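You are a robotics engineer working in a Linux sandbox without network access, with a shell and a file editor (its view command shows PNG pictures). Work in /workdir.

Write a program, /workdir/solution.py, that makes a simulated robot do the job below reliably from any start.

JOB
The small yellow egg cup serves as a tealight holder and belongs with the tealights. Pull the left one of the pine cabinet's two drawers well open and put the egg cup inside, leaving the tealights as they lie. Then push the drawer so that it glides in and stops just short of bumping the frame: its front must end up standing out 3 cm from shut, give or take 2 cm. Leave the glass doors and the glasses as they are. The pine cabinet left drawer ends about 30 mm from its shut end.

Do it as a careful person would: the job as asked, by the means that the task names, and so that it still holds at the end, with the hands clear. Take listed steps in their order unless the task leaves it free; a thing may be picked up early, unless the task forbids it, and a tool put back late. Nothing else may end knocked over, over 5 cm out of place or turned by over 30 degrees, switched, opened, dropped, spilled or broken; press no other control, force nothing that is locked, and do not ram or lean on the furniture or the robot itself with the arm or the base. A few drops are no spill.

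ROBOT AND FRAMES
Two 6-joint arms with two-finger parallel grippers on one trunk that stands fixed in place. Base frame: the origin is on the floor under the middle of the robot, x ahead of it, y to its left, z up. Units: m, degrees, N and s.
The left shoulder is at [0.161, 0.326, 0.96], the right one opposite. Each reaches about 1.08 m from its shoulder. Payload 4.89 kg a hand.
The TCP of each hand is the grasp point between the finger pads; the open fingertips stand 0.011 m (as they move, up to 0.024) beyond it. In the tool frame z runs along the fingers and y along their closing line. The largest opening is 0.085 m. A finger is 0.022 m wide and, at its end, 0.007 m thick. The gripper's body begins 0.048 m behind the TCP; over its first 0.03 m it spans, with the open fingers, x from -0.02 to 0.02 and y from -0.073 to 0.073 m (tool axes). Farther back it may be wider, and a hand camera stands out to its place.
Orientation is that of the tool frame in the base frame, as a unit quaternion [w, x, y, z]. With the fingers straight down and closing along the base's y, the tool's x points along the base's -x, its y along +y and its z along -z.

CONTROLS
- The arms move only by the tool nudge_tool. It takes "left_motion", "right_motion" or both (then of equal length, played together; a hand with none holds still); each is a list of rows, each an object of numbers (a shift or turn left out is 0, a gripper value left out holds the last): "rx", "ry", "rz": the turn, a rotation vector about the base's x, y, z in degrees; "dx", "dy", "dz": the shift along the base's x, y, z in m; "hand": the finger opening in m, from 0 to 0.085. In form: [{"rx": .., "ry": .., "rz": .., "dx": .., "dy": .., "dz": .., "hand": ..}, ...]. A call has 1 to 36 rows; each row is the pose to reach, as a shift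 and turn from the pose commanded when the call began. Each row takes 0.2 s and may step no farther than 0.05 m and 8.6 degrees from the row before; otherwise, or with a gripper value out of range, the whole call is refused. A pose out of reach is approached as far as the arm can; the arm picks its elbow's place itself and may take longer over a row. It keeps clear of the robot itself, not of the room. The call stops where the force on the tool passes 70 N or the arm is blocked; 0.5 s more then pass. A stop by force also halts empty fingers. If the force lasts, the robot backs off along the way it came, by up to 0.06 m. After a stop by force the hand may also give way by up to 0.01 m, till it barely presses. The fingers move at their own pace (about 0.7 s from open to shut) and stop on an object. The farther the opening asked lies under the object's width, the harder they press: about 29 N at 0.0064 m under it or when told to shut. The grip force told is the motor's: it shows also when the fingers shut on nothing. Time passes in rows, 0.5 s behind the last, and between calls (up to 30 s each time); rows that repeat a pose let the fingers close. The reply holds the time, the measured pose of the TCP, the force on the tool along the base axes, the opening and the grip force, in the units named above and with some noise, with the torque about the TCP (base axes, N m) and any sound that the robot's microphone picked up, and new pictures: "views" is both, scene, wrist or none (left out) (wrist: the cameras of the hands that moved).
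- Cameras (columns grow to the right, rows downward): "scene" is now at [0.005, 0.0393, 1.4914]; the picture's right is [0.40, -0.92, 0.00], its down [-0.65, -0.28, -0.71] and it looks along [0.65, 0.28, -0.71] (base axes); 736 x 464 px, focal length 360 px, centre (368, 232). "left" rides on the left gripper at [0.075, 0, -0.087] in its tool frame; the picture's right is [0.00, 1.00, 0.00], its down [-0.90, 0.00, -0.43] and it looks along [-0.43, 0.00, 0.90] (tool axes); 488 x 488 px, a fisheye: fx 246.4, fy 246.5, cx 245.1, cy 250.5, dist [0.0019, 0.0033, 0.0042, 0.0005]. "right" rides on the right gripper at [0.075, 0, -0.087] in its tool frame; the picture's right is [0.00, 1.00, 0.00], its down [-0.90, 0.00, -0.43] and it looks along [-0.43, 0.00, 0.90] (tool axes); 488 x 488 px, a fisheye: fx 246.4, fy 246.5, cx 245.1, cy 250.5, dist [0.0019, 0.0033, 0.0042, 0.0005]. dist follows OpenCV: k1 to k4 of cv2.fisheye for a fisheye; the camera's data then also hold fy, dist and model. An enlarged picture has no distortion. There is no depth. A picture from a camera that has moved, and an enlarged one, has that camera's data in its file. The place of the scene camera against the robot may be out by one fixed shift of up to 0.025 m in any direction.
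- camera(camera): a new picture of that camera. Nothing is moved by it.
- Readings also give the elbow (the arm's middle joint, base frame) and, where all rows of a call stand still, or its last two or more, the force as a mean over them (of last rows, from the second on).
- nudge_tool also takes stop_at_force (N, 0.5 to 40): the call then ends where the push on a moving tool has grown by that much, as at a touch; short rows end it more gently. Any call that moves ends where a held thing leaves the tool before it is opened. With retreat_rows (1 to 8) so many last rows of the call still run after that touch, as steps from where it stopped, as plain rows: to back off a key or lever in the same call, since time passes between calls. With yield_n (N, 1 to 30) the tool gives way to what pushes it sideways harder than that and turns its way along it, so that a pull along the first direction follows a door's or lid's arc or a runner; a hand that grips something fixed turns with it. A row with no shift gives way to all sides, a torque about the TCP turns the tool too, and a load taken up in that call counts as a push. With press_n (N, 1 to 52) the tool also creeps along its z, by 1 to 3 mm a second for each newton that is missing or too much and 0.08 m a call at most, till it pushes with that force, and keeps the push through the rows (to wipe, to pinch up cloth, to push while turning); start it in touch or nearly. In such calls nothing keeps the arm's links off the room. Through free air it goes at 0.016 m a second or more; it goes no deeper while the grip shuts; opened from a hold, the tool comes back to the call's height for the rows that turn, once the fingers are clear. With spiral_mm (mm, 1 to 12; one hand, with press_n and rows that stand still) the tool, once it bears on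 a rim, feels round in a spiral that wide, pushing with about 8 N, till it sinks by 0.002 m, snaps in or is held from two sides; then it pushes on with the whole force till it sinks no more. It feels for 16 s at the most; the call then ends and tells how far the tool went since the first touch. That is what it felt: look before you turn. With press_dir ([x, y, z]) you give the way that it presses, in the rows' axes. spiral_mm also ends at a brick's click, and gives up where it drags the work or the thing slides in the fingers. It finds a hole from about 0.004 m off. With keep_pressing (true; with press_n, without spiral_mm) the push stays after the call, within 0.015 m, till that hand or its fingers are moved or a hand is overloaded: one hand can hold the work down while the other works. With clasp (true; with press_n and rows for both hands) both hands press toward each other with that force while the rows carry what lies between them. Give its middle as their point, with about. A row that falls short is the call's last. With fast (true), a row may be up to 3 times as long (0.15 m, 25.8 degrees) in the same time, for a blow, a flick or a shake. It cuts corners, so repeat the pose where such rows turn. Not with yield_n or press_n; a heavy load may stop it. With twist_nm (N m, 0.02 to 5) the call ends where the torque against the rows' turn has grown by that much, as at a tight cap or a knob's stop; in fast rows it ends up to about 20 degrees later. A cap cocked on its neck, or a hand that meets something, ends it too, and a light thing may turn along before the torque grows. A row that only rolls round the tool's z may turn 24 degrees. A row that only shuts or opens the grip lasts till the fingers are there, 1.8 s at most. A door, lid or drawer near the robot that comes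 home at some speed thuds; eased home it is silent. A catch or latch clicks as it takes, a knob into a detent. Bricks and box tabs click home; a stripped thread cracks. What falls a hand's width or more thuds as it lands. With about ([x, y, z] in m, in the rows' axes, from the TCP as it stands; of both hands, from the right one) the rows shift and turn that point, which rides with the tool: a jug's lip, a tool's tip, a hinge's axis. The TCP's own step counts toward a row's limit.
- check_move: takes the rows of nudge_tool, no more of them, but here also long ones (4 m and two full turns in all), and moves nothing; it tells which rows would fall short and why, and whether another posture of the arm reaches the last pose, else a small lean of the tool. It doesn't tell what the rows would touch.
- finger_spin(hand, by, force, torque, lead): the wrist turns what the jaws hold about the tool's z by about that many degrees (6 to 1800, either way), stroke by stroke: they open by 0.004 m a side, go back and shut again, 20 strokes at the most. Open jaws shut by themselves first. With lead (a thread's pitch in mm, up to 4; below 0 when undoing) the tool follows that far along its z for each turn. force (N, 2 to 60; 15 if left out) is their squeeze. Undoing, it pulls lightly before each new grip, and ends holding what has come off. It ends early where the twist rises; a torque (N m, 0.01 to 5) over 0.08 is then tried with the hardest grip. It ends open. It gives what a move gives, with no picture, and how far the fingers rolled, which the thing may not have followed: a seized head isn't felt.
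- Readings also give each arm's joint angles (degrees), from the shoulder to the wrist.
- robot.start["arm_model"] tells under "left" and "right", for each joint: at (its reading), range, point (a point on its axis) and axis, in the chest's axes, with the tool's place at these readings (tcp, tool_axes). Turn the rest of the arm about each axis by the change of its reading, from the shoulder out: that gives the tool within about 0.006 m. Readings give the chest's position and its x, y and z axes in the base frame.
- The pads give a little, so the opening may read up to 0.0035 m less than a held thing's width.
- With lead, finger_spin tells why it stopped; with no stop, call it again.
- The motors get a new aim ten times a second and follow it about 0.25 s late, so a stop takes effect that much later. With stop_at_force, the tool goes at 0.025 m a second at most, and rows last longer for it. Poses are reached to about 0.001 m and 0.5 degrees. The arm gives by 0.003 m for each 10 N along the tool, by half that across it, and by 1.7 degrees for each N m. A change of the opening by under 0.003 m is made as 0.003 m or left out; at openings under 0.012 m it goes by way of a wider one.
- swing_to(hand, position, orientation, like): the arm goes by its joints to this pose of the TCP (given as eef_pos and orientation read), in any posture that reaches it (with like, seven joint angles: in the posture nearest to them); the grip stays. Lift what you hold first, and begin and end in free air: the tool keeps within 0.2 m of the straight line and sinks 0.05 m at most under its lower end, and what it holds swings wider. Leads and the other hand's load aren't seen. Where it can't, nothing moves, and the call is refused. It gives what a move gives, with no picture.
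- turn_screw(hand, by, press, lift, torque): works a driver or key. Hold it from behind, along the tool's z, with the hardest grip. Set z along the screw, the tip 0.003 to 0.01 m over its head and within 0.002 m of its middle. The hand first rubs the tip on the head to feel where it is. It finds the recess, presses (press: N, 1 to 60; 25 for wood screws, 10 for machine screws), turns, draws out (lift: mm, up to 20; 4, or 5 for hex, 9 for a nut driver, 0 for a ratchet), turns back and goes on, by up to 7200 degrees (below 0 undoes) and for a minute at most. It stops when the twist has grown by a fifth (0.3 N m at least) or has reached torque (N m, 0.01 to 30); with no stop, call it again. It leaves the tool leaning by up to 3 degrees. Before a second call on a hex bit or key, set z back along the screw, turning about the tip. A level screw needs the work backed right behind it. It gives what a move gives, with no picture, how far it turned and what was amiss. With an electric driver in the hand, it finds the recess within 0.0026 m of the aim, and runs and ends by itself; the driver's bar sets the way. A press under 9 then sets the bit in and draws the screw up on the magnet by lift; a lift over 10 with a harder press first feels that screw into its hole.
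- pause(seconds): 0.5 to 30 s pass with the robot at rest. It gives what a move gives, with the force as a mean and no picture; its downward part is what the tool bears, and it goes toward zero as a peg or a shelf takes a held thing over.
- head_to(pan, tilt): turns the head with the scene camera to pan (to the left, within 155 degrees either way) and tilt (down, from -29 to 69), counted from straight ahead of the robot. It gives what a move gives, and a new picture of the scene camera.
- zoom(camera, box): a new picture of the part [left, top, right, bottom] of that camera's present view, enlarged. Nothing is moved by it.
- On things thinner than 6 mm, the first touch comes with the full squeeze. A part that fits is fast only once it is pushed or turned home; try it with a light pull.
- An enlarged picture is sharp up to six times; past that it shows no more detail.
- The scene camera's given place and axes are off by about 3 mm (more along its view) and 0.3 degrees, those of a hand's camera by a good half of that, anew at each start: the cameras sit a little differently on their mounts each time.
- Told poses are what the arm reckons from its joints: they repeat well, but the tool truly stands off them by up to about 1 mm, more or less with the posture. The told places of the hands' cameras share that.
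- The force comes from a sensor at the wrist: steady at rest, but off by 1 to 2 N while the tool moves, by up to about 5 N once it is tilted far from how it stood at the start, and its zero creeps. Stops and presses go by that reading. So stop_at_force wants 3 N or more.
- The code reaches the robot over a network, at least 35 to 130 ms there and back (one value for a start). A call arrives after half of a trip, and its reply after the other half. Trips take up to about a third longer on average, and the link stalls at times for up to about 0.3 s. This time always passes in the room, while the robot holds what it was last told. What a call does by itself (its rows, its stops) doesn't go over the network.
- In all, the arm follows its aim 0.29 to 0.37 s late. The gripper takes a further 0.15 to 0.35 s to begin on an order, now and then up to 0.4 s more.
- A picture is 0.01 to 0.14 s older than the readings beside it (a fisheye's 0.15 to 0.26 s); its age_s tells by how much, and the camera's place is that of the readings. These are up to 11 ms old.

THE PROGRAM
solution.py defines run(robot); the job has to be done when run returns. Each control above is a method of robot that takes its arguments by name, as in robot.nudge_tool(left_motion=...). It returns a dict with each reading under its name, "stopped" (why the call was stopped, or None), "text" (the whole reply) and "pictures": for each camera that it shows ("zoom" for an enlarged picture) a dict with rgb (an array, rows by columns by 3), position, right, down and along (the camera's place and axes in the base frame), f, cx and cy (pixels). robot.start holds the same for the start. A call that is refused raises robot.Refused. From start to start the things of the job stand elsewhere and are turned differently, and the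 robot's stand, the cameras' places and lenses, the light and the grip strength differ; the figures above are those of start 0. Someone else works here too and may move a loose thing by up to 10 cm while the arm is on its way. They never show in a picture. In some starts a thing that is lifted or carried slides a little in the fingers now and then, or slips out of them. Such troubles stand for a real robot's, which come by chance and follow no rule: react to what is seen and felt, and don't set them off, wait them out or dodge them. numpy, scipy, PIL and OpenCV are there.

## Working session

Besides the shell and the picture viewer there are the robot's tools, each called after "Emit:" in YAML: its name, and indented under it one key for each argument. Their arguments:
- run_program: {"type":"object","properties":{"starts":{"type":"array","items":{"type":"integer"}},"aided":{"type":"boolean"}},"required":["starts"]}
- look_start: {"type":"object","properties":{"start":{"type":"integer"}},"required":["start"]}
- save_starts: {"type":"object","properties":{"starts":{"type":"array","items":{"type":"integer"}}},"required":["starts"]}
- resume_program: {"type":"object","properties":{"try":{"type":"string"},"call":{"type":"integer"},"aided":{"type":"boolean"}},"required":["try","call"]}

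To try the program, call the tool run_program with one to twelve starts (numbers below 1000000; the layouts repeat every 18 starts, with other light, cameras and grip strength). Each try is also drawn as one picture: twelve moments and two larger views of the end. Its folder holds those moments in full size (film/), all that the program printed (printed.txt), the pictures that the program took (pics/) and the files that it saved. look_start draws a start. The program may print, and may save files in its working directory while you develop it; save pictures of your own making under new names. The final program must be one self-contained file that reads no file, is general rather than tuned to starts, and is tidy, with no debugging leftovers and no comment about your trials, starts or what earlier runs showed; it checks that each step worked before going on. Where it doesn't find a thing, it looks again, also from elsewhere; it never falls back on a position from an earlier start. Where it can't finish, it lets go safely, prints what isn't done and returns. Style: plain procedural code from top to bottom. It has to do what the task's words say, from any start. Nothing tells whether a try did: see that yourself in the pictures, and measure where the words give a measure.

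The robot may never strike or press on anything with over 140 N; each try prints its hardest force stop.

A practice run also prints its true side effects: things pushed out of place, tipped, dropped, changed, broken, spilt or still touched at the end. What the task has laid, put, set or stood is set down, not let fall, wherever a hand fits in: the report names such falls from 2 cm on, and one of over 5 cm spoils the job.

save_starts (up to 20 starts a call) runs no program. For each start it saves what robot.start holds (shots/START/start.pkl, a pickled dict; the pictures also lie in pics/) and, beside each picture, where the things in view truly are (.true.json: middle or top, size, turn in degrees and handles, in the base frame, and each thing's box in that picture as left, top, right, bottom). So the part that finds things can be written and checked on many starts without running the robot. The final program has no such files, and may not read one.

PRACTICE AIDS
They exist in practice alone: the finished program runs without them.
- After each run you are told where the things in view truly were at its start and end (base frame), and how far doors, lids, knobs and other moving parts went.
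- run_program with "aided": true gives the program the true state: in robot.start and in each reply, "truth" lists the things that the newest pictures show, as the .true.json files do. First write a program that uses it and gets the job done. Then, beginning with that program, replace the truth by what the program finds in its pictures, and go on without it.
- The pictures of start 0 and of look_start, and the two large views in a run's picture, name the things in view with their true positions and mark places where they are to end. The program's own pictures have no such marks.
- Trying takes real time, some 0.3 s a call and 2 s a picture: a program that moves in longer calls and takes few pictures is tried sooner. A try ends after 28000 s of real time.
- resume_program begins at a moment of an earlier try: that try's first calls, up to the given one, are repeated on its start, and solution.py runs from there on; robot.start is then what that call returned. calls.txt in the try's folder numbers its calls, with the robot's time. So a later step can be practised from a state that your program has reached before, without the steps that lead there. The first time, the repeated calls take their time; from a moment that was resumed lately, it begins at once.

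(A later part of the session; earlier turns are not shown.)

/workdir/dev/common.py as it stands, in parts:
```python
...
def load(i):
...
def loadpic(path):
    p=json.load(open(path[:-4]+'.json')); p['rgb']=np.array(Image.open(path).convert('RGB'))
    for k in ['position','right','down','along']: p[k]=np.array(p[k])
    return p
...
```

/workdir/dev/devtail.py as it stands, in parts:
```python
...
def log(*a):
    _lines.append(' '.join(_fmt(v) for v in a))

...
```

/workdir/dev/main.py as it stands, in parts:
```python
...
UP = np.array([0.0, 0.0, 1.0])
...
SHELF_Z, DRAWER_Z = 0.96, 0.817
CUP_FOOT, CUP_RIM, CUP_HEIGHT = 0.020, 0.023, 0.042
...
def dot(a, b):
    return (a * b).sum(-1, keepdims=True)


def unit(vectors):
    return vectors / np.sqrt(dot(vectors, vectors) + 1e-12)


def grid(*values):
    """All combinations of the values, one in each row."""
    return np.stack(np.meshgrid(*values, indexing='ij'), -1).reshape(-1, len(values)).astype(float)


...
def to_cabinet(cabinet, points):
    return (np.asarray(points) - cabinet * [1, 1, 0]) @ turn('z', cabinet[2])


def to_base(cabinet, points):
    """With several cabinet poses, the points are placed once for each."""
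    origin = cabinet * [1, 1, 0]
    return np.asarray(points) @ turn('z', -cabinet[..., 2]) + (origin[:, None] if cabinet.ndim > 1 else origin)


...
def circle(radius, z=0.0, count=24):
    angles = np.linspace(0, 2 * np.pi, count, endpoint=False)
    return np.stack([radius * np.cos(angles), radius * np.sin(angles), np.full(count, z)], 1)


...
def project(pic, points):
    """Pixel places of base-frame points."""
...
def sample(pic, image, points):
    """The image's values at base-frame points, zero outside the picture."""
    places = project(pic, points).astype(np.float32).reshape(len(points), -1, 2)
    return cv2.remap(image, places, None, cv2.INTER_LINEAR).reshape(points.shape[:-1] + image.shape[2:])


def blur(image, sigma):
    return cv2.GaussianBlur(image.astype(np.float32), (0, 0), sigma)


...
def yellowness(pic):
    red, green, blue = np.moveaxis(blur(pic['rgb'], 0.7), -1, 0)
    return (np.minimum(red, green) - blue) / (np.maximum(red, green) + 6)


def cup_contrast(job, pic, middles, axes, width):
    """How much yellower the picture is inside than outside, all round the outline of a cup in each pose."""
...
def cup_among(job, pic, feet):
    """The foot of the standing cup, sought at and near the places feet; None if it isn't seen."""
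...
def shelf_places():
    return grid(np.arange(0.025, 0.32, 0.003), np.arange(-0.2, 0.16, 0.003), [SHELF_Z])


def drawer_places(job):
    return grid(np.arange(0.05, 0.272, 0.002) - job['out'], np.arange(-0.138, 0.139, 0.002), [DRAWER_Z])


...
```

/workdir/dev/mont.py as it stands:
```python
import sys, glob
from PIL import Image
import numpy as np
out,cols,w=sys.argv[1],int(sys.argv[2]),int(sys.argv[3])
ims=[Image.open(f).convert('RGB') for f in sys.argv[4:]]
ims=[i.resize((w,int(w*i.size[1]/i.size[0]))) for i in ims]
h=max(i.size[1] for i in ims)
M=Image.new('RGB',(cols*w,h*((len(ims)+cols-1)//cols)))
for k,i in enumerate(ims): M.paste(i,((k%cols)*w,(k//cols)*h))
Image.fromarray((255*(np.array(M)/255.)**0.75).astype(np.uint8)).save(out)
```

```bash
cd /workdir; cat > dev/runs.py <<'E'
import sys; sys.path.insert(0,'/workdir/dev')
import common as C, numpy as np, glob, pickle, re, os
def shots(run):
    """(call no, picture, job, true out, true cup) for each picture of a run"""
    d=pickle.load(open(run+'/data.pkl','rb'))
    files=sorted(f for f in glob.glob(run+'/pics/*.png') if not os.path.basename(f).startswith('000'))
    calls=[x for x in d if x[1] in('camera','zoom','head_to')]
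    cab=[l for l in open(run+'/log.txt') if l.startswith('cabinet')][-1]
    cab=np.array([float(v) for v in cab[cab.index('[')+1:cab.index(']')].split()])
    out=0.;cup=None;res=[];k=0
    for n,name,kw,r in d:
        for t in r.get('truth') or []:
            if t['name']=='pine cabinet left drawer': out=t.get('slid',t.get('at',t))
            if 'egg' in t['name']: cup=t
        if name in('camera','zoom','head_to'):
            res.append((n,files[k],{'cabinet':cab,'out':out},cup)); k+=1
    return res
if __name__=='__main__':
    for x in shots(sys.argv[1])[:2]: print(x)
E
python3 dev/runs.py runs/009_start8
```

```text
(5, 'runs/009_start8/pics/007_right.png', {'cabinet': array([0.5599, 0.4871, 0.273 ]), 'out': {'name': 'pine cabinet left drawer', 'centre': [0.658, 0.489, 0.851], 'handles': [[0.538, 0.49, 0.868]], 'moves': 'slides', 'axis': [-1.0, 0.0, 0.0], 'now': 0.0, 'shut_open': [0.0, 0.215]}}, {'name': 'egg cup', 'centre': [0.632, 0.46, 0.981], 'size': [0.046, 0.046, 0.042], 'yaw': -21.0, 'tilt': 0, 'foot_top_z': [0.96, 1.002]})
(12, 'runs/009_start8/pics/016_right.png', {'cabinet': array([0.5599, 0.4871, 0.273 ]), 'out': {'name': 'pine cabinet left drawer', 'centre': [0.618, 0.489, 0.851], 'handles': [[0.499, 0.49, 0.868]], 'moves': 'slides', 'axis': [-1.0, 0.0, 0.0], 'now': 0.0394, 'shut_open': [0.0, 0.215]}}, {'name': 'egg cup', 'centre': [0.632, 0.46, 0.981], 'size': [0.046, 0.046, 0.042], 'yaw': -21.0, 'tilt': 0, 'foot_top_z': [0.96, 1.002]})
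```

```bash
cd /workdir; sed -i "s/out=t.get('slid',t.get('at',t))/out=t['now']/" dev/runs.py; cat > dev/b4.py <<'E'
from runs import *
import main as M, cv2
M.log=lambda *a: print('   ',*[np.round(v,3) if isinstance(v,(float,np.ndarray,np.floating)) else v for v in a],end='')
ims=[]
for s in [3,5,6,8]:
    L=[x for x in shots(f'runs/009_start{s}') if x[3]['centre'][2]<0.9 and x[2]['out']>0.1]
    for n,f,job,cup in L:
        p=C.loadpic(f); print(s,n,M.to_cabinet(job['cabinet'],cup['centre']).round(3),end='')
        M.cup_among(job,p,M.drawer_places(job)); print()
        u,v=M.project(p,np.array(cup['centre'])).astype(int)
        a=p['rgb'][v-45:v+45,u-45:u+45,::-1]; b=cv2.applyColorMap((np.clip(M.yellowness(p)/0.8,0,1)*255).astype(np.uint8),cv2.COLORMAP_JET)[v-45:v+45,u-45:u+45]
        ims.append(cv2.resize(np.vstack([(255*(a/255)**0.7).astype(np.uint8),b]),None,fx=2,fy=2))
cv2.imwrite('/tmp/m.png',np.hstack(ims))
E
cd /workdir; PYTHONPATH=dev python3 dev/b4.py
```

```text
Traceback (most recent call last):
  File "/workdir/dev/b4.py", line 1, in <module>
    from runs import *
  File "/workdir/dev/runs.py", line 2, in <module>
    import common as C, numpy as np, glob, pickle, re, os
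  File "/workdir/dev/common.py", line 1, in <module>
    import pickle, json, numpy as np, cv2
ModuleNotFoundError: No module named 'cv2'
```

View /tmp/m.png

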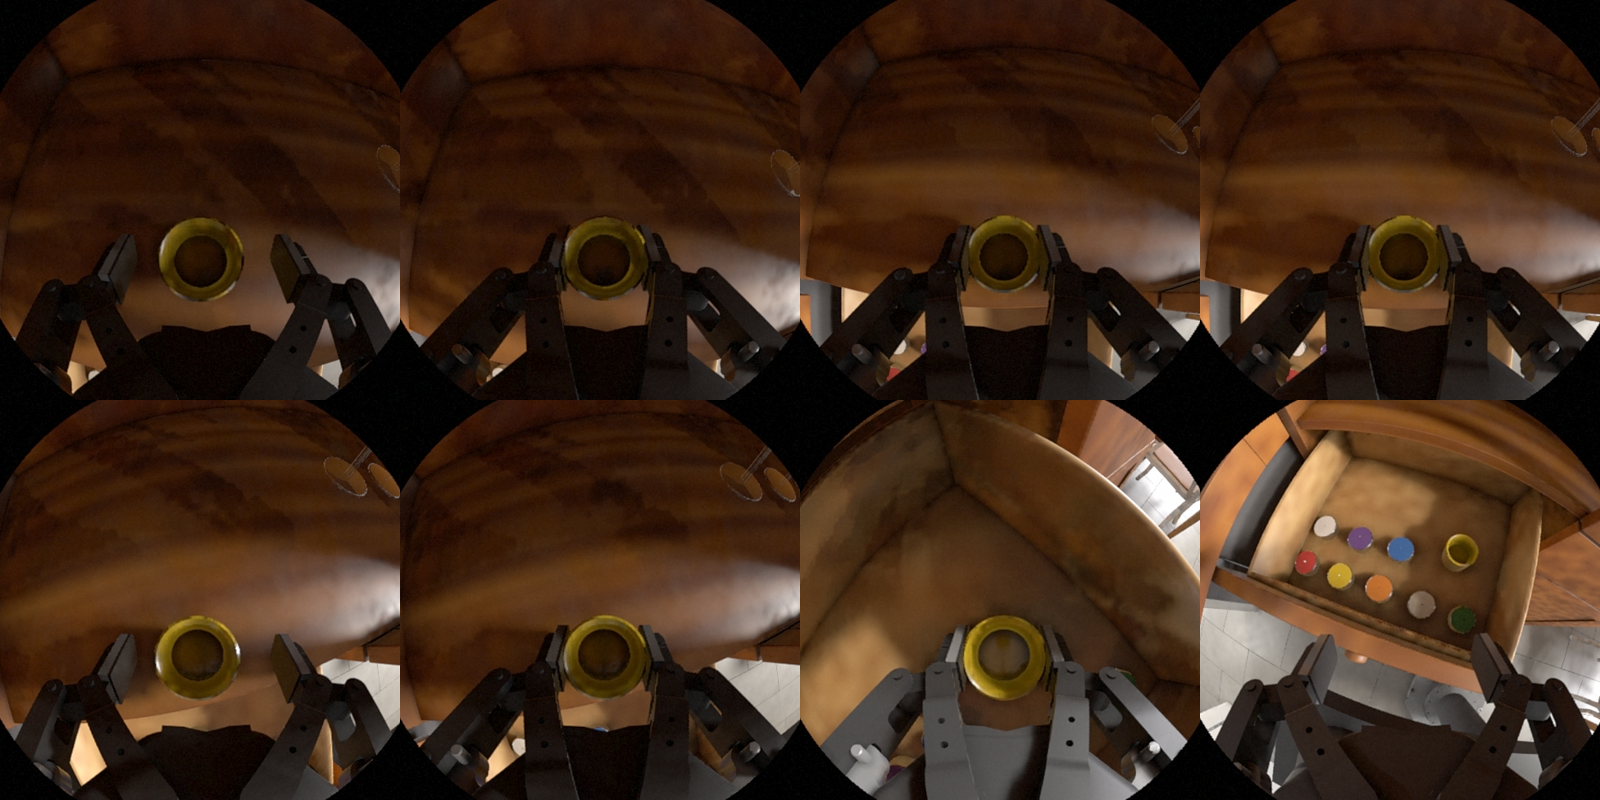

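```bash
cd /workdir; python3 dev/b4.py
```

```text
3 48 [-0.04  -0.073  0.838]    cup [-0.04  -0.073  0.817] 0.301
3 51 [-0.04  -0.073  0.838]    cup [-0.045 -0.075  0.817] 0.099
5 30 [-0.042 -0.072  0.838]    cup [-0.04  -0.074  0.817] 0.264
5 33 [-0.042 -0.072  0.838]    cup [-0.045 -0.073  0.817] 0.101
6 29 [-0.053 -0.08   0.838]    cup [-0.057 -0.079  0.817] 0.27
6 32 [-0.053 -0.08   0.838]    cup [-0.049 -0.085  0.817] 0.131
8 56 [-0.041 -0.069  0.838]    cup [-0.04  -0.069  0.817] 0.25
8 59 [-0.041 -0.069  0.838]    cup [-0.044 -0.071  0.817] 0.084
```

View /tmp/m.png

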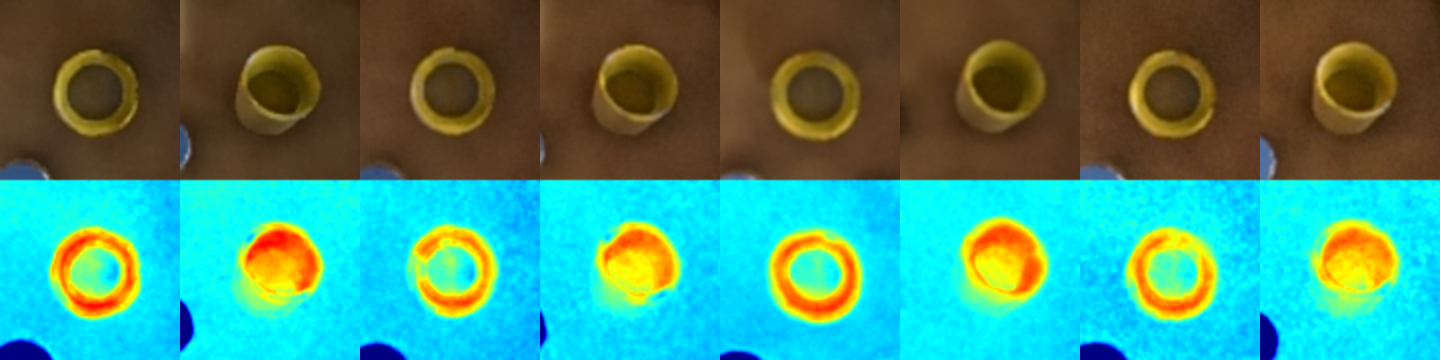

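```bash
cd /workdir; cat > dev/b5.py <<'E'
from runs import *
import main as M, cv2
from main import *
def drawer_scores(job,pic,outs):
    light=np.log(blur(pic['rgb'],0.7)+10)
    corners=np.array([(0,0.199,0.787),(0,0.199,0.948),(0,-0.199,0.948),(0,-0.199,0.787)])
    res=[]
    for a,b in zip(corners,np.roll(corners,-1,0)):
        points=np.linspace(a,b,64)-outs[:,None,None]*[1,0,0]
        view=points-to_cabinet(job['cabinet'],pic['position'])
        across=0.006*np.sqrt(dot(view,view))*unit(np.cross(view,b-a))
        one,two=(sample(pic,light,to_base(job['cabinet'],points+s*across)) for s in(-1,1))
        step=np.linalg.norm((one-two).reshape(len(outs),8,8,3).mean(2),axis=-1)
        res.append(np.minimum(step,0.4).mean(1))
    return np.array(res)
if __name__=='__main__':
  outs=np.arange(0,0.216,0.001); ims=[]
  for run in sorted(glob.glob('runs/00[89]_start*')):
    L=shots(run); log=open(run+'/log.txt').read().split('\n')
    for n,f,job,cup in L:
        k=[i for i,l in enumerate(log) if l.startswith(f'  #{n} ')][0]
        if 'scene' in f or not (log[k+1].startswith('out') or (job['out']<0.04 and job['out']>0)): continue
        p=C.loadpic(f); r=drawer_scores(job,p,outs); t=r.sum(0); b=t.argmax()
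        second=t[np.abs(outs-outs[b])>0.008]; 
        print(run[5:],n,job['out'],'->',outs[b].round(3),t[b].round(2),r[:,b].round(2),'2nd',outs[np.abs(outs-outs[b])>0.008][second.argmax()].round(3),second.max().round(2))
        if job['out']<0.035 and run[-1] in '038' or run.endswith('009_start8'): ims.append(f)
  print(' '.join(ims))
E
python3 dev/b5.py | tee /tmp/o.txt; python3 dev/mont.py /tmp/m.png 4 400 $(tail -1 /tmp/o.txt)
```

```text
008_start0 12 0.0396 -> 0.038 0.74 [0.26 0.13 0.   0.34] 2nd 0.004 0.59
008_start0 18 0.0709 -> 0.069 0.69 [0.27 0.09 0.   0.33] 2nd 0.081 0.52
008_start0 26 0.2038 -> 0.203 1.05 [0.35 0.27 0.19 0.23] 2nd 0.212 0.81
008_start0 82 0.0295 -> 0.028 1.27 [0.39 0.12 0.4  0.37] 2nd 0.014 0.92
008_start1 12 0.2036 -> 0.212 1.07 [0.4  0.3  0.32 0.05] 2nd 0.202 0.78
008_start1 62 0.0298 -> 0.025 1.03 [0.11 0.17 0.39 0.36] 2nd 0.184 0.75
009_start2 12 0.2035 -> 0.202 1.28 [0.39 0.36 0.26 0.27] 2nd 0.215 1.03
009_start3 12 0.2037 -> 0.202 1.26 [0.33 0.34 0.3  0.3 ] 2nd 0.214 0.97
009_start3 57 0.0309 -> 0.027 1.45 [0.4  0.4  0.27 0.38] 2nd 0.035 1.28
009_start4 11 0.2039 -> 0.203 1.06 [0.39 0.21 0.19 0.27] 2nd 0.212 0.81
009_start4 38 0.0264 -> 0.025 1.43 [0.4  0.4  0.29 0.35] 2nd 0.035 1.04
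009_start5 12 0.204 -> 0.214 1.03 [0.33 0.35 0.3  0.06] 2nd 0.203 0.97
009_start5 39 0.0277 -> 0.026 1.55 [0.4  0.38 0.39 0.39] 2nd 0.035 0.91
009_start6 11 0.2038 -> 0.202 0.92 [0.38 0.16 0.1  0.28] 2nd 0.212 0.86
009_start6 38 0.0321 -> 0.028 1.02 [0.39 0.24 0.13 0.25] 2nd 0.036 0.98
009_start7 12 0.2043 -> 0.203 1.17 [0.36 0.31 0.24 0.26] 2nd 0.214 1.08
009_start7 45 0.0293 -> 0.027 1.58 [0.4  0.4  0.4  0.38] 2nd 0.035 0.86
009_start8 12 0.0394 -> 0.038 0.86 [0.11 0.26 0.12 0.37] 2nd 0.021 0.68
009_start8 19 0.0722 -> 0.073 0.78 [0.36 0.19 0.1  0.13] 2nd 0.172 0.61
009_start8 26 0.0971 -> 0.096 0.64 [0.16 0.16 0.   0.33] 2nd 0.18 0.6
009_start8 34 0.2035 -> 0.203 0.87 [0.38 0.15 0.06 0.28] 2nd 0.214 0.7
009_start8 65 0.0297 -> 0.032 0.75 [0.36 0.16 0.08 0.15] 2nd 0.215 0.69
009_start9 12 0.2041 -> 0.204 1.05 [0.39 0.26 0.13 0.26] 2nd 0.214 0.96
runs/008_start0/pics/105_right.png runs/009_start3/pics/077_left.png runs/009_start8/pics/016_right.png runs/009_start8/pics/025_right.png runs/009_start8/pics/034_right.png runs/009_start8/pics/045_right.png runs/009_start8/pics/085_left.png
```

View /tmp/m.png

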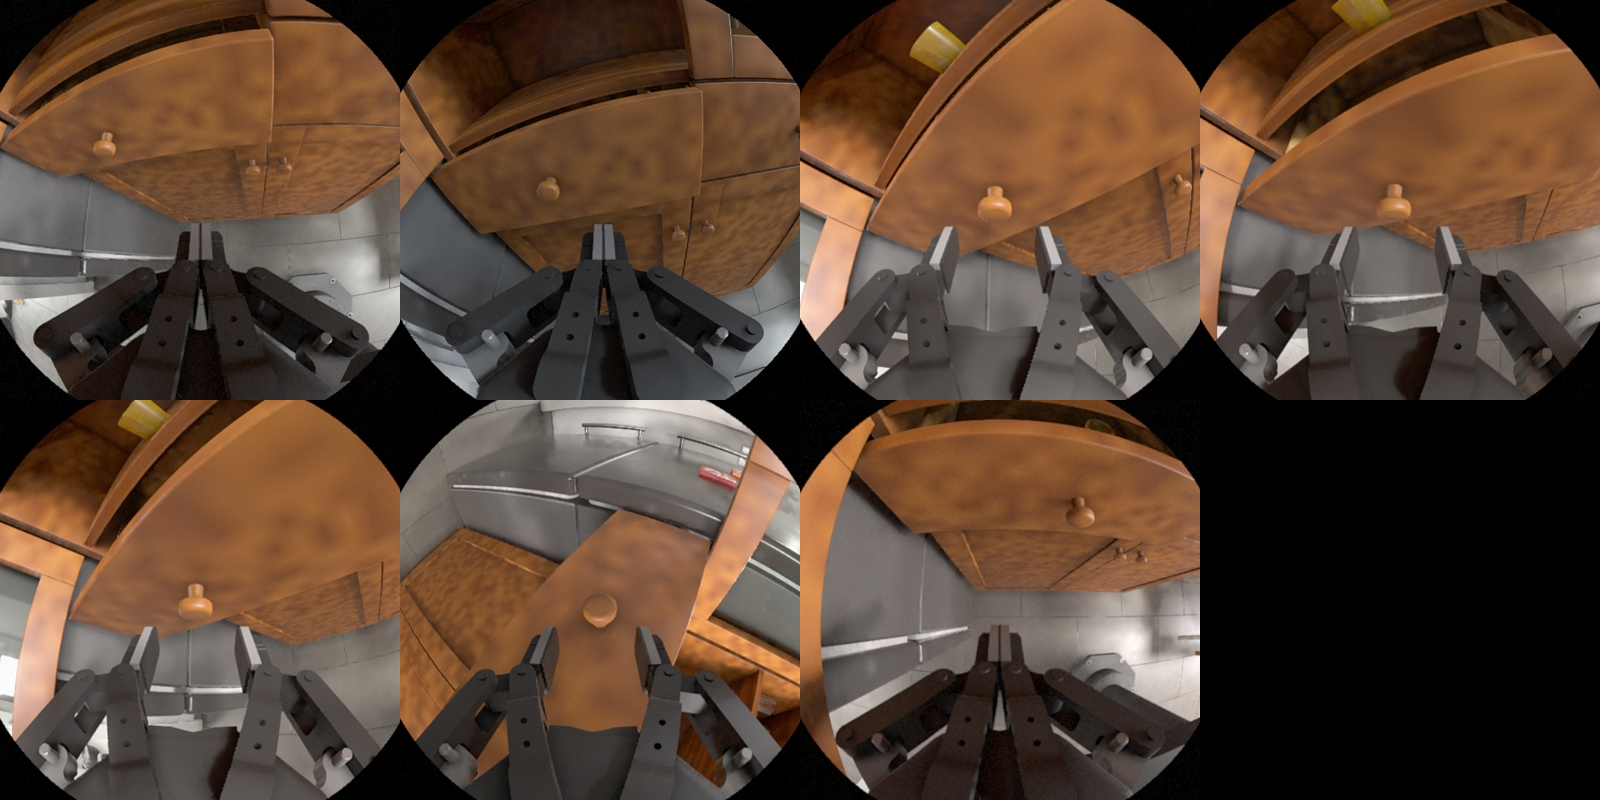

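```bash
cd /workdir; cat > dev/b5.py <<'E'
from runs import *
import main as M, cv2
from main import *
LINES=np.array([((0,0.199,0.787),(0,0.199,0.948)),((0,-0.199,0.787),(0,-0.199,0.948)),((0,0.199,0.787),(0,-0.199,0.787)),
  ((0,0.199,0.948),(0,-0.199,0.948)),((0.018,0.199,0.948),(0.018,-0.199,0.948))])
def drawer_scores(job,pic,outs,w,cap):
    light=np.log(blur(pic['rgb'],0.7)+10)
    res=[]
    for a,b in LINES:
        points=np.linspace(a,b,64)-outs[:,None,None]*[1,0,0]
        view=points-to_cabinet(job['cabinet'],pic['position'])
        across=w*np.sqrt(dot(view,view))*unit(np.cross(view,b-a))
        one,two=(sample(pic,light,to_base(job['cabinet'],points+s*across)) for s in(-1,1))
        step=np.linalg.norm((one-two).reshape(len(outs),8,8,3).mean(2),axis=-1)
        res.append(np.minimum(step,cap).mean(1))
    return np.array(res)
if __name__=='__main__':
  outs=np.arange(0,0.216,0.001); D=[]
  for run in sorted(glob.glob('runs/00[89]_start*')):
    L=shots(run); log=open(run+'/log.txt').read().split('\n')
    for n,f,job,cup in L:
        k=[i for i,l in enumerate(log) if l.startswith(f'  #{n} ')][0]
        if 'scene' in f or not (log[k+1].startswith('out') or (job['out']<0.04)): continue
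        D.append((job,C.loadpic(f)))
  for w in (0.006,0.01,0.015):
   for cap in (0.25,0.4,0.8):
    R=[drawer_scores(job,p,outs,w,cap) for job,p in D]
    for nm,fn in (('sum',lambda r:r.sum(0)),('sqrt',lambda r:np.sqrt(r).sum(0))):
        err=[];mar=[]
        for r,(job,p) in zip(R,D):
            t=fn(r); err.append(outs[t.argmax()]-job['out']); near=np.abs(outs-job['out'])<0.008
            mar.append(t[near].max()/t[np.abs(outs-job['out'])>0.012].max())
        print(w,cap,nm,len(D),(np.sort(np.abs(err))[-4:]*1000).round(),'mean',round(np.mean(err)*1000,1),np.sort(mar)[:4].round(2))
E
python3 dev/b5.py
```

```text
0.006 0.25 sum 33 [ 6.  7.  9. 10.] mean 0.5 [1.08 1.12 1.23 1.25]
0.006 0.25 sqrt 33 [ 6.  7. 10. 45.] mean -1.1 [0.93 1.01 1.04 1.14]
0.006 0.4 sum 33 [ 8. 10. 10. 10.] mean 1.0 [0.98 1.19 1.2  1.2 ]
0.006 0.4 sqrt 33 [ 8. 10. 36. 45.] mean -2.2 [0.89 1.   1.09 1.13]
0.006 0.8 sum 33 [147. 173. 193. 196.] mean -21.4 [0.89 0.91 0.92 0.95]
0.006 0.8 sqrt 33 [10. 10. 36. 45.] mean -1.3 [0.85 0.9  0.96 1.03]
0.01 0.25 sum 33 [ 4.  4.  5. 10.] mean 0.2 [1.07 1.08 1.13 1.16]
0.01 0.25 sqrt 33 [ 4.  4.  5. 45.] mean -1.5 [0.99 1.02 1.02 1.05]
0.01 0.4 sum 33 [ 5.  9.  9. 10.] mean 0.9 [1.03 1.07 1.16 1.16]
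0.01 0.4 sqrt 33 [ 5.  5. 10. 44.] mean -1.0 [0.96 1.03 1.06 1.09]
0.01 0.8 sum 33 [ 10.  11.  61. 191.] mean -5.9 [0.88 0.97 1.01 1.02]
0.01 0.8 sqrt 33 [10. 10. 35. 45.] mean -1.3 [0.88 0.97 1.02 1.05]
0.015 0.25 sum 33 [5. 6. 7. 7.] mean 0.5 [1.03 1.1  1.11 1.14]
0.015 0.25 sqrt 33 [ 7. 38. 41. 45.] mean -3.0 [0.96 0.97 0.99 1.02]
0.015 0.4 sum 33 [6. 6. 6. 6.] mean 0.2 [1.02 1.08 1.1  1.18]
0.015 0.4 sqrt 33 [6. 6. 6. 6.] mean 0.2 [1.01 1.01 1.02 1.02]
0.015 0.8 sum 33 [ 6.  7.  7. 12.] mean 1.1 [1.04 1.05 1.05 1.06]
0.015 0.8 sqrt 33 [ 6.  7. 36. 48.] mean -1.4 [0.96 0.96 1.02 1.03]
```

```bash
cd /workdir; cat > dev/b6.py <<'E'
from runs import *
import main as M, cv2
M.log=lambda *a:None
ims=[]
for run in sorted(glob.glob('runs/00[89]_start*')):
    L=shots(run); log=open(run+'/log.txt').read().split('\n')
    for n,f,job,cup in L:
        k=[i for i,l in enumerate(log) if l.startswith(f'  #{n} ')][0]
        if not log[k+1].startswith('cup') or cup['centre'][2]<0.9: continue
        p=C.loadpic(f); t=M.to_cabinet(job['cabinet'],cup['centre']); c=M.to_cabinet(job['cabinet'],p['position'])
        e=M.cup_among(job,p,M.shelf_places()); v=t-c; h=v[:2]/np.linalg.norm(v[:2])
        d=(e-t)[:2]; el=np.degrees(np.arctan2(-v[2],np.linalg.norm(v[:2])))
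        print(f'{run[5:]} {n:3} dist {np.linalg.norm(v):.2f} el {el:.0f} along {d@h*1000:5.1f} side {np.cross(h,d)*1000:5.1f}')
        if abs(d@h)>0.003:
            u,w=M.project(p,np.array(cup['centre'])).astype(int)
            a=p['rgb'][w-60:w+60,u-60:u+60,::-1]; b=cv2.applyColorMap((np.clip(M.yellowness(p)/0.8,0,1)*255).astype(np.uint8),cv2.COLORMAP_JET)[w-60:w+60,u-60:u+60]
            im=cv2.resize(np.vstack([(255*(a/255)**0.7).astype(np.uint8),b]),None,fx=2,fy=2)
            for P in np.vstack([M.circle(0.023,0.042),M.circle(0.02,0)])+e:
                q=(M.project(p,M.to_base(job['cabinet'],P))-[u-60,w-60])*2+0.5
                cv2.circle(im,tuple(q.round().astype(int)),1,(255,255,255),-1)
            ims.append(im)
cv2.imwrite('/tmp/m.png',np.hstack(ims[:7]))
E
python3 dev/b6.py 2>/dev/null | sort -k6 -n | awk 'NR%1==0'
```

```text
009_start2  23 dist 0.35 el 36 along  -1.7 side  -0.4
009_start9  17 dist 0.33 el 39 along  -3.2 side   1.6
009_start2  17 dist 0.32 el 40 along   0.3 side  -0.6
009_start2  19 dist 0.21 el 44 along  -8.3 side   5.8
008_start0  35 dist 0.27 el 50 along  -0.4 side  -3.1
008_start1  17 dist 0.27 el 50 along  -0.5 side   1.5
009_start7  23 dist 0.25 el 55 along  -0.1 side  -3.2
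009_start3  21 dist 0.17 el 58 along   0.1 side  -1.3
009_start6  16 dist 0.24 el 58 along  -4.6 side  -1.6
009_start7  17 dist 0.24 el 58 along   0.2 side  -0.6
009_start7  19 dist 0.17 el 58 along   0.5 side   1.0
008_start0  54 dist 0.24 el 59 along  -1.0 side  -4.3
008_start1  19 dist 0.17 el 59 along  -0.2 side   1.1
009_start8  43 dist 0.25 el 59 along  -2.6 side  -2.2
008_start1  36 dist 0.24 el 60 along  -1.5 side  -0.6
009_start4  16 dist 0.24 el 61 along   2.7 side  -0.6
008_start0  37 dist 0.17 el 62 along   0.0 side  -2.2
009_start3  17 dist 0.27 el 62 along  -2.2 side  -1.6
009_start5  17 dist 0.26 el 67 along   0.1 side  -1.9
009_start6  18 dist 0.16 el 67 along  -2.6 side  -2.7
009_start8  45 dist 0.16 el 67 along  -1.6 side  -1.8
008_start0  56 dist 0.16 el 68 along  -0.5 side  -3.8
008_start1  21 dist 0.15 el 68 along  -0.0 side   1.1
008_start1  38 dist 0.16 el 68 along  -0.2 side  -0.9
009_start5  19 dist 0.16 el 68 along  -0.6 side   0.4
009_start7  25 dist 0.16 el 68 along   0.4 side  -0.7
009_start3  23 dist 0.15 el 69 along  -0.2 side  -0.9
009_start3  37 dist 0.16 el 69 along  -2.4 side  -2.8
009_start3  33 dist 0.16 el 70 along   0.7 side  -1.5
009_start4  18 dist 0.16 el 70 along   1.4 side  -2.2
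008_start0  39 dist 0.15 el 72 along   0.2 side  -1.6
009_start3  39 dist 0.14 el 79 along  -4.6 side  -2.7
009_start6  20 dist 0.14 el 79 along  -1.7 side  -2.2
008_start0  58 dist 0.14 el 80 along  -2.0 side  -3.6
008_start1  40 dist 0.14 el 80 along  -4.0 side  -1.4
009_start5  21 dist 0.14 el 80 along  -3.5 side  -2.0
009_start8  47 dist 0.14 el 80 along  -2.0 side   0.3
009_start4  20 dist 0.14 el 81 along  -0.9 side  -2.1
009_start7  27 dist 0.14 el 81 along  -1.0 side  -0.9
```

View /tmp/m.png

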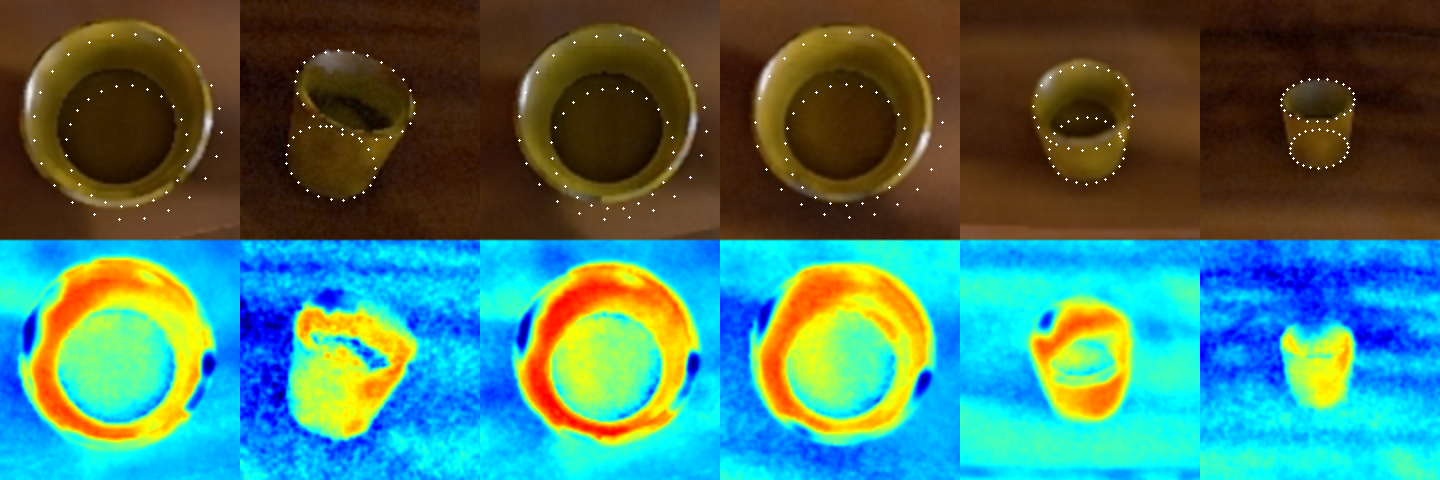

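```bash
cd /workdir; cat > dev/b7.py <<'E'
from runs import *
import main as M, cv2
from main import *
M.log=lambda *a:None
D=[]
for run in sorted(glob.glob('runs/00[89]_start*')):
    L=shots(run); log=open(run+'/log.txt').read().split('\n')
    for n,f,job,cup in L:
        k=[i for i,l in enumerate(log) if l.startswith(f'  #{n} ')][0]
        if not log[k+1].startswith('cup') or cup['centre'][2]<0.9 or (run.endswith('9_start2') and n==19): continue
        D.append((job,C.loadpic(f),M.to_cabinet(job['cabinet'],cup['centre'])))
for k in (1,0.5,0.25,0):
  def y(pic):
    red, green, blue = np.moveaxis(blur(pic['rgb'], 0.7), -1, 0)
    return (np.minimum(red, green) - k*blue) / (np.maximum(red, green) + 6)
  M.yellowness=y
  for lo,hi in ((-1,0.25),(0,0.2),(0,0.12)):
    E=[];Q=[]
    for job,p,t in D:
        feet=t*[1,1,0]+[0,0,SHELF_Z]+grid(np.arange(-5,6),np.arange(-5,6),[0])*0.003+0.0011*np.array([1,1,0])
        c=np.percentile(cup_contrast(job,p,feet+CUP_HEIGHT/2*UP,UP,0.004),25,axis=-1); foot=feet[c.argmax()]; Q.append(c.max())
        for width, step in ((0.003, 0.001), (0.0015, 0.0004)):
            feet = foot + step * grid(np.arange(-5, 6), np.arange(-5, 6), [0])
            foot = feet[np.clip(cup_contrast(job, p, feet + CUP_HEIGHT / 2 * UP, UP, width),lo,hi).mean(-1).argmax()]
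        E.append((foot-t)[:2]*1000)
    E=np.array(E); print(k,lo,hi,'mean',E.mean(0).round(1),'sd',E.std(0).round(1),'max',np.abs(E).max(0).round(1),'minq',round(min(Q),3))
E
python3 dev/b7.py
```

```text
1 -1 0.25 mean [-0.9 -1.2] sd [1.6 1.4] max [3.9 3.9] minq 0.139
1 0 0.2 mean [-0.8 -1.1] sd [1.5 1.4] max [3.9 3.7] minq 0.139
1 0 0.12 mean [-1.2 -1.5] sd [1.6 1.4] max [4.3 3.9] minq 0.139
0.5 -1 0.25 mean [-0.4 -0.6] sd [1.5 1.2] max [4.7 3.3] minq 0.122
0.5 0 0.2 mean [-0.3 -0.6] sd [1.3 1.2] max [3.7 3.1] minq 0.122
0.5 0 0.12 mean [-0.5 -0.5] sd [1.6 1.2] max [4.9 2.9] minq 0.122
0.25 -1 0.25 mean [-0.4 -0.5] sd [1.5 1.2] max [4.7 3.1] minq 0.08
0.25 0 0.2 mean [-0.4 -0.5] sd [1.5 1.2] max [4.7 2.9] minq 0.08
0.25 0 0.12 mean [-0.4 -0.4] sd [1.4 1.2] max [3.7 3.1] minq 0.08
0 -1 0.25 mean [-0.6 -0.5] sd [1.8 1.2] max [4.9 3.1] minq 0.028
0 0 0.2 mean [-0.2 -0.5] sd [1.5 1.3] max [4.9 3.1] minq 0.028
0 0 0.12 mean [-0.3 -0.5] sd [1.4 1.3] max [3.7 2.9] minq 0.028
```

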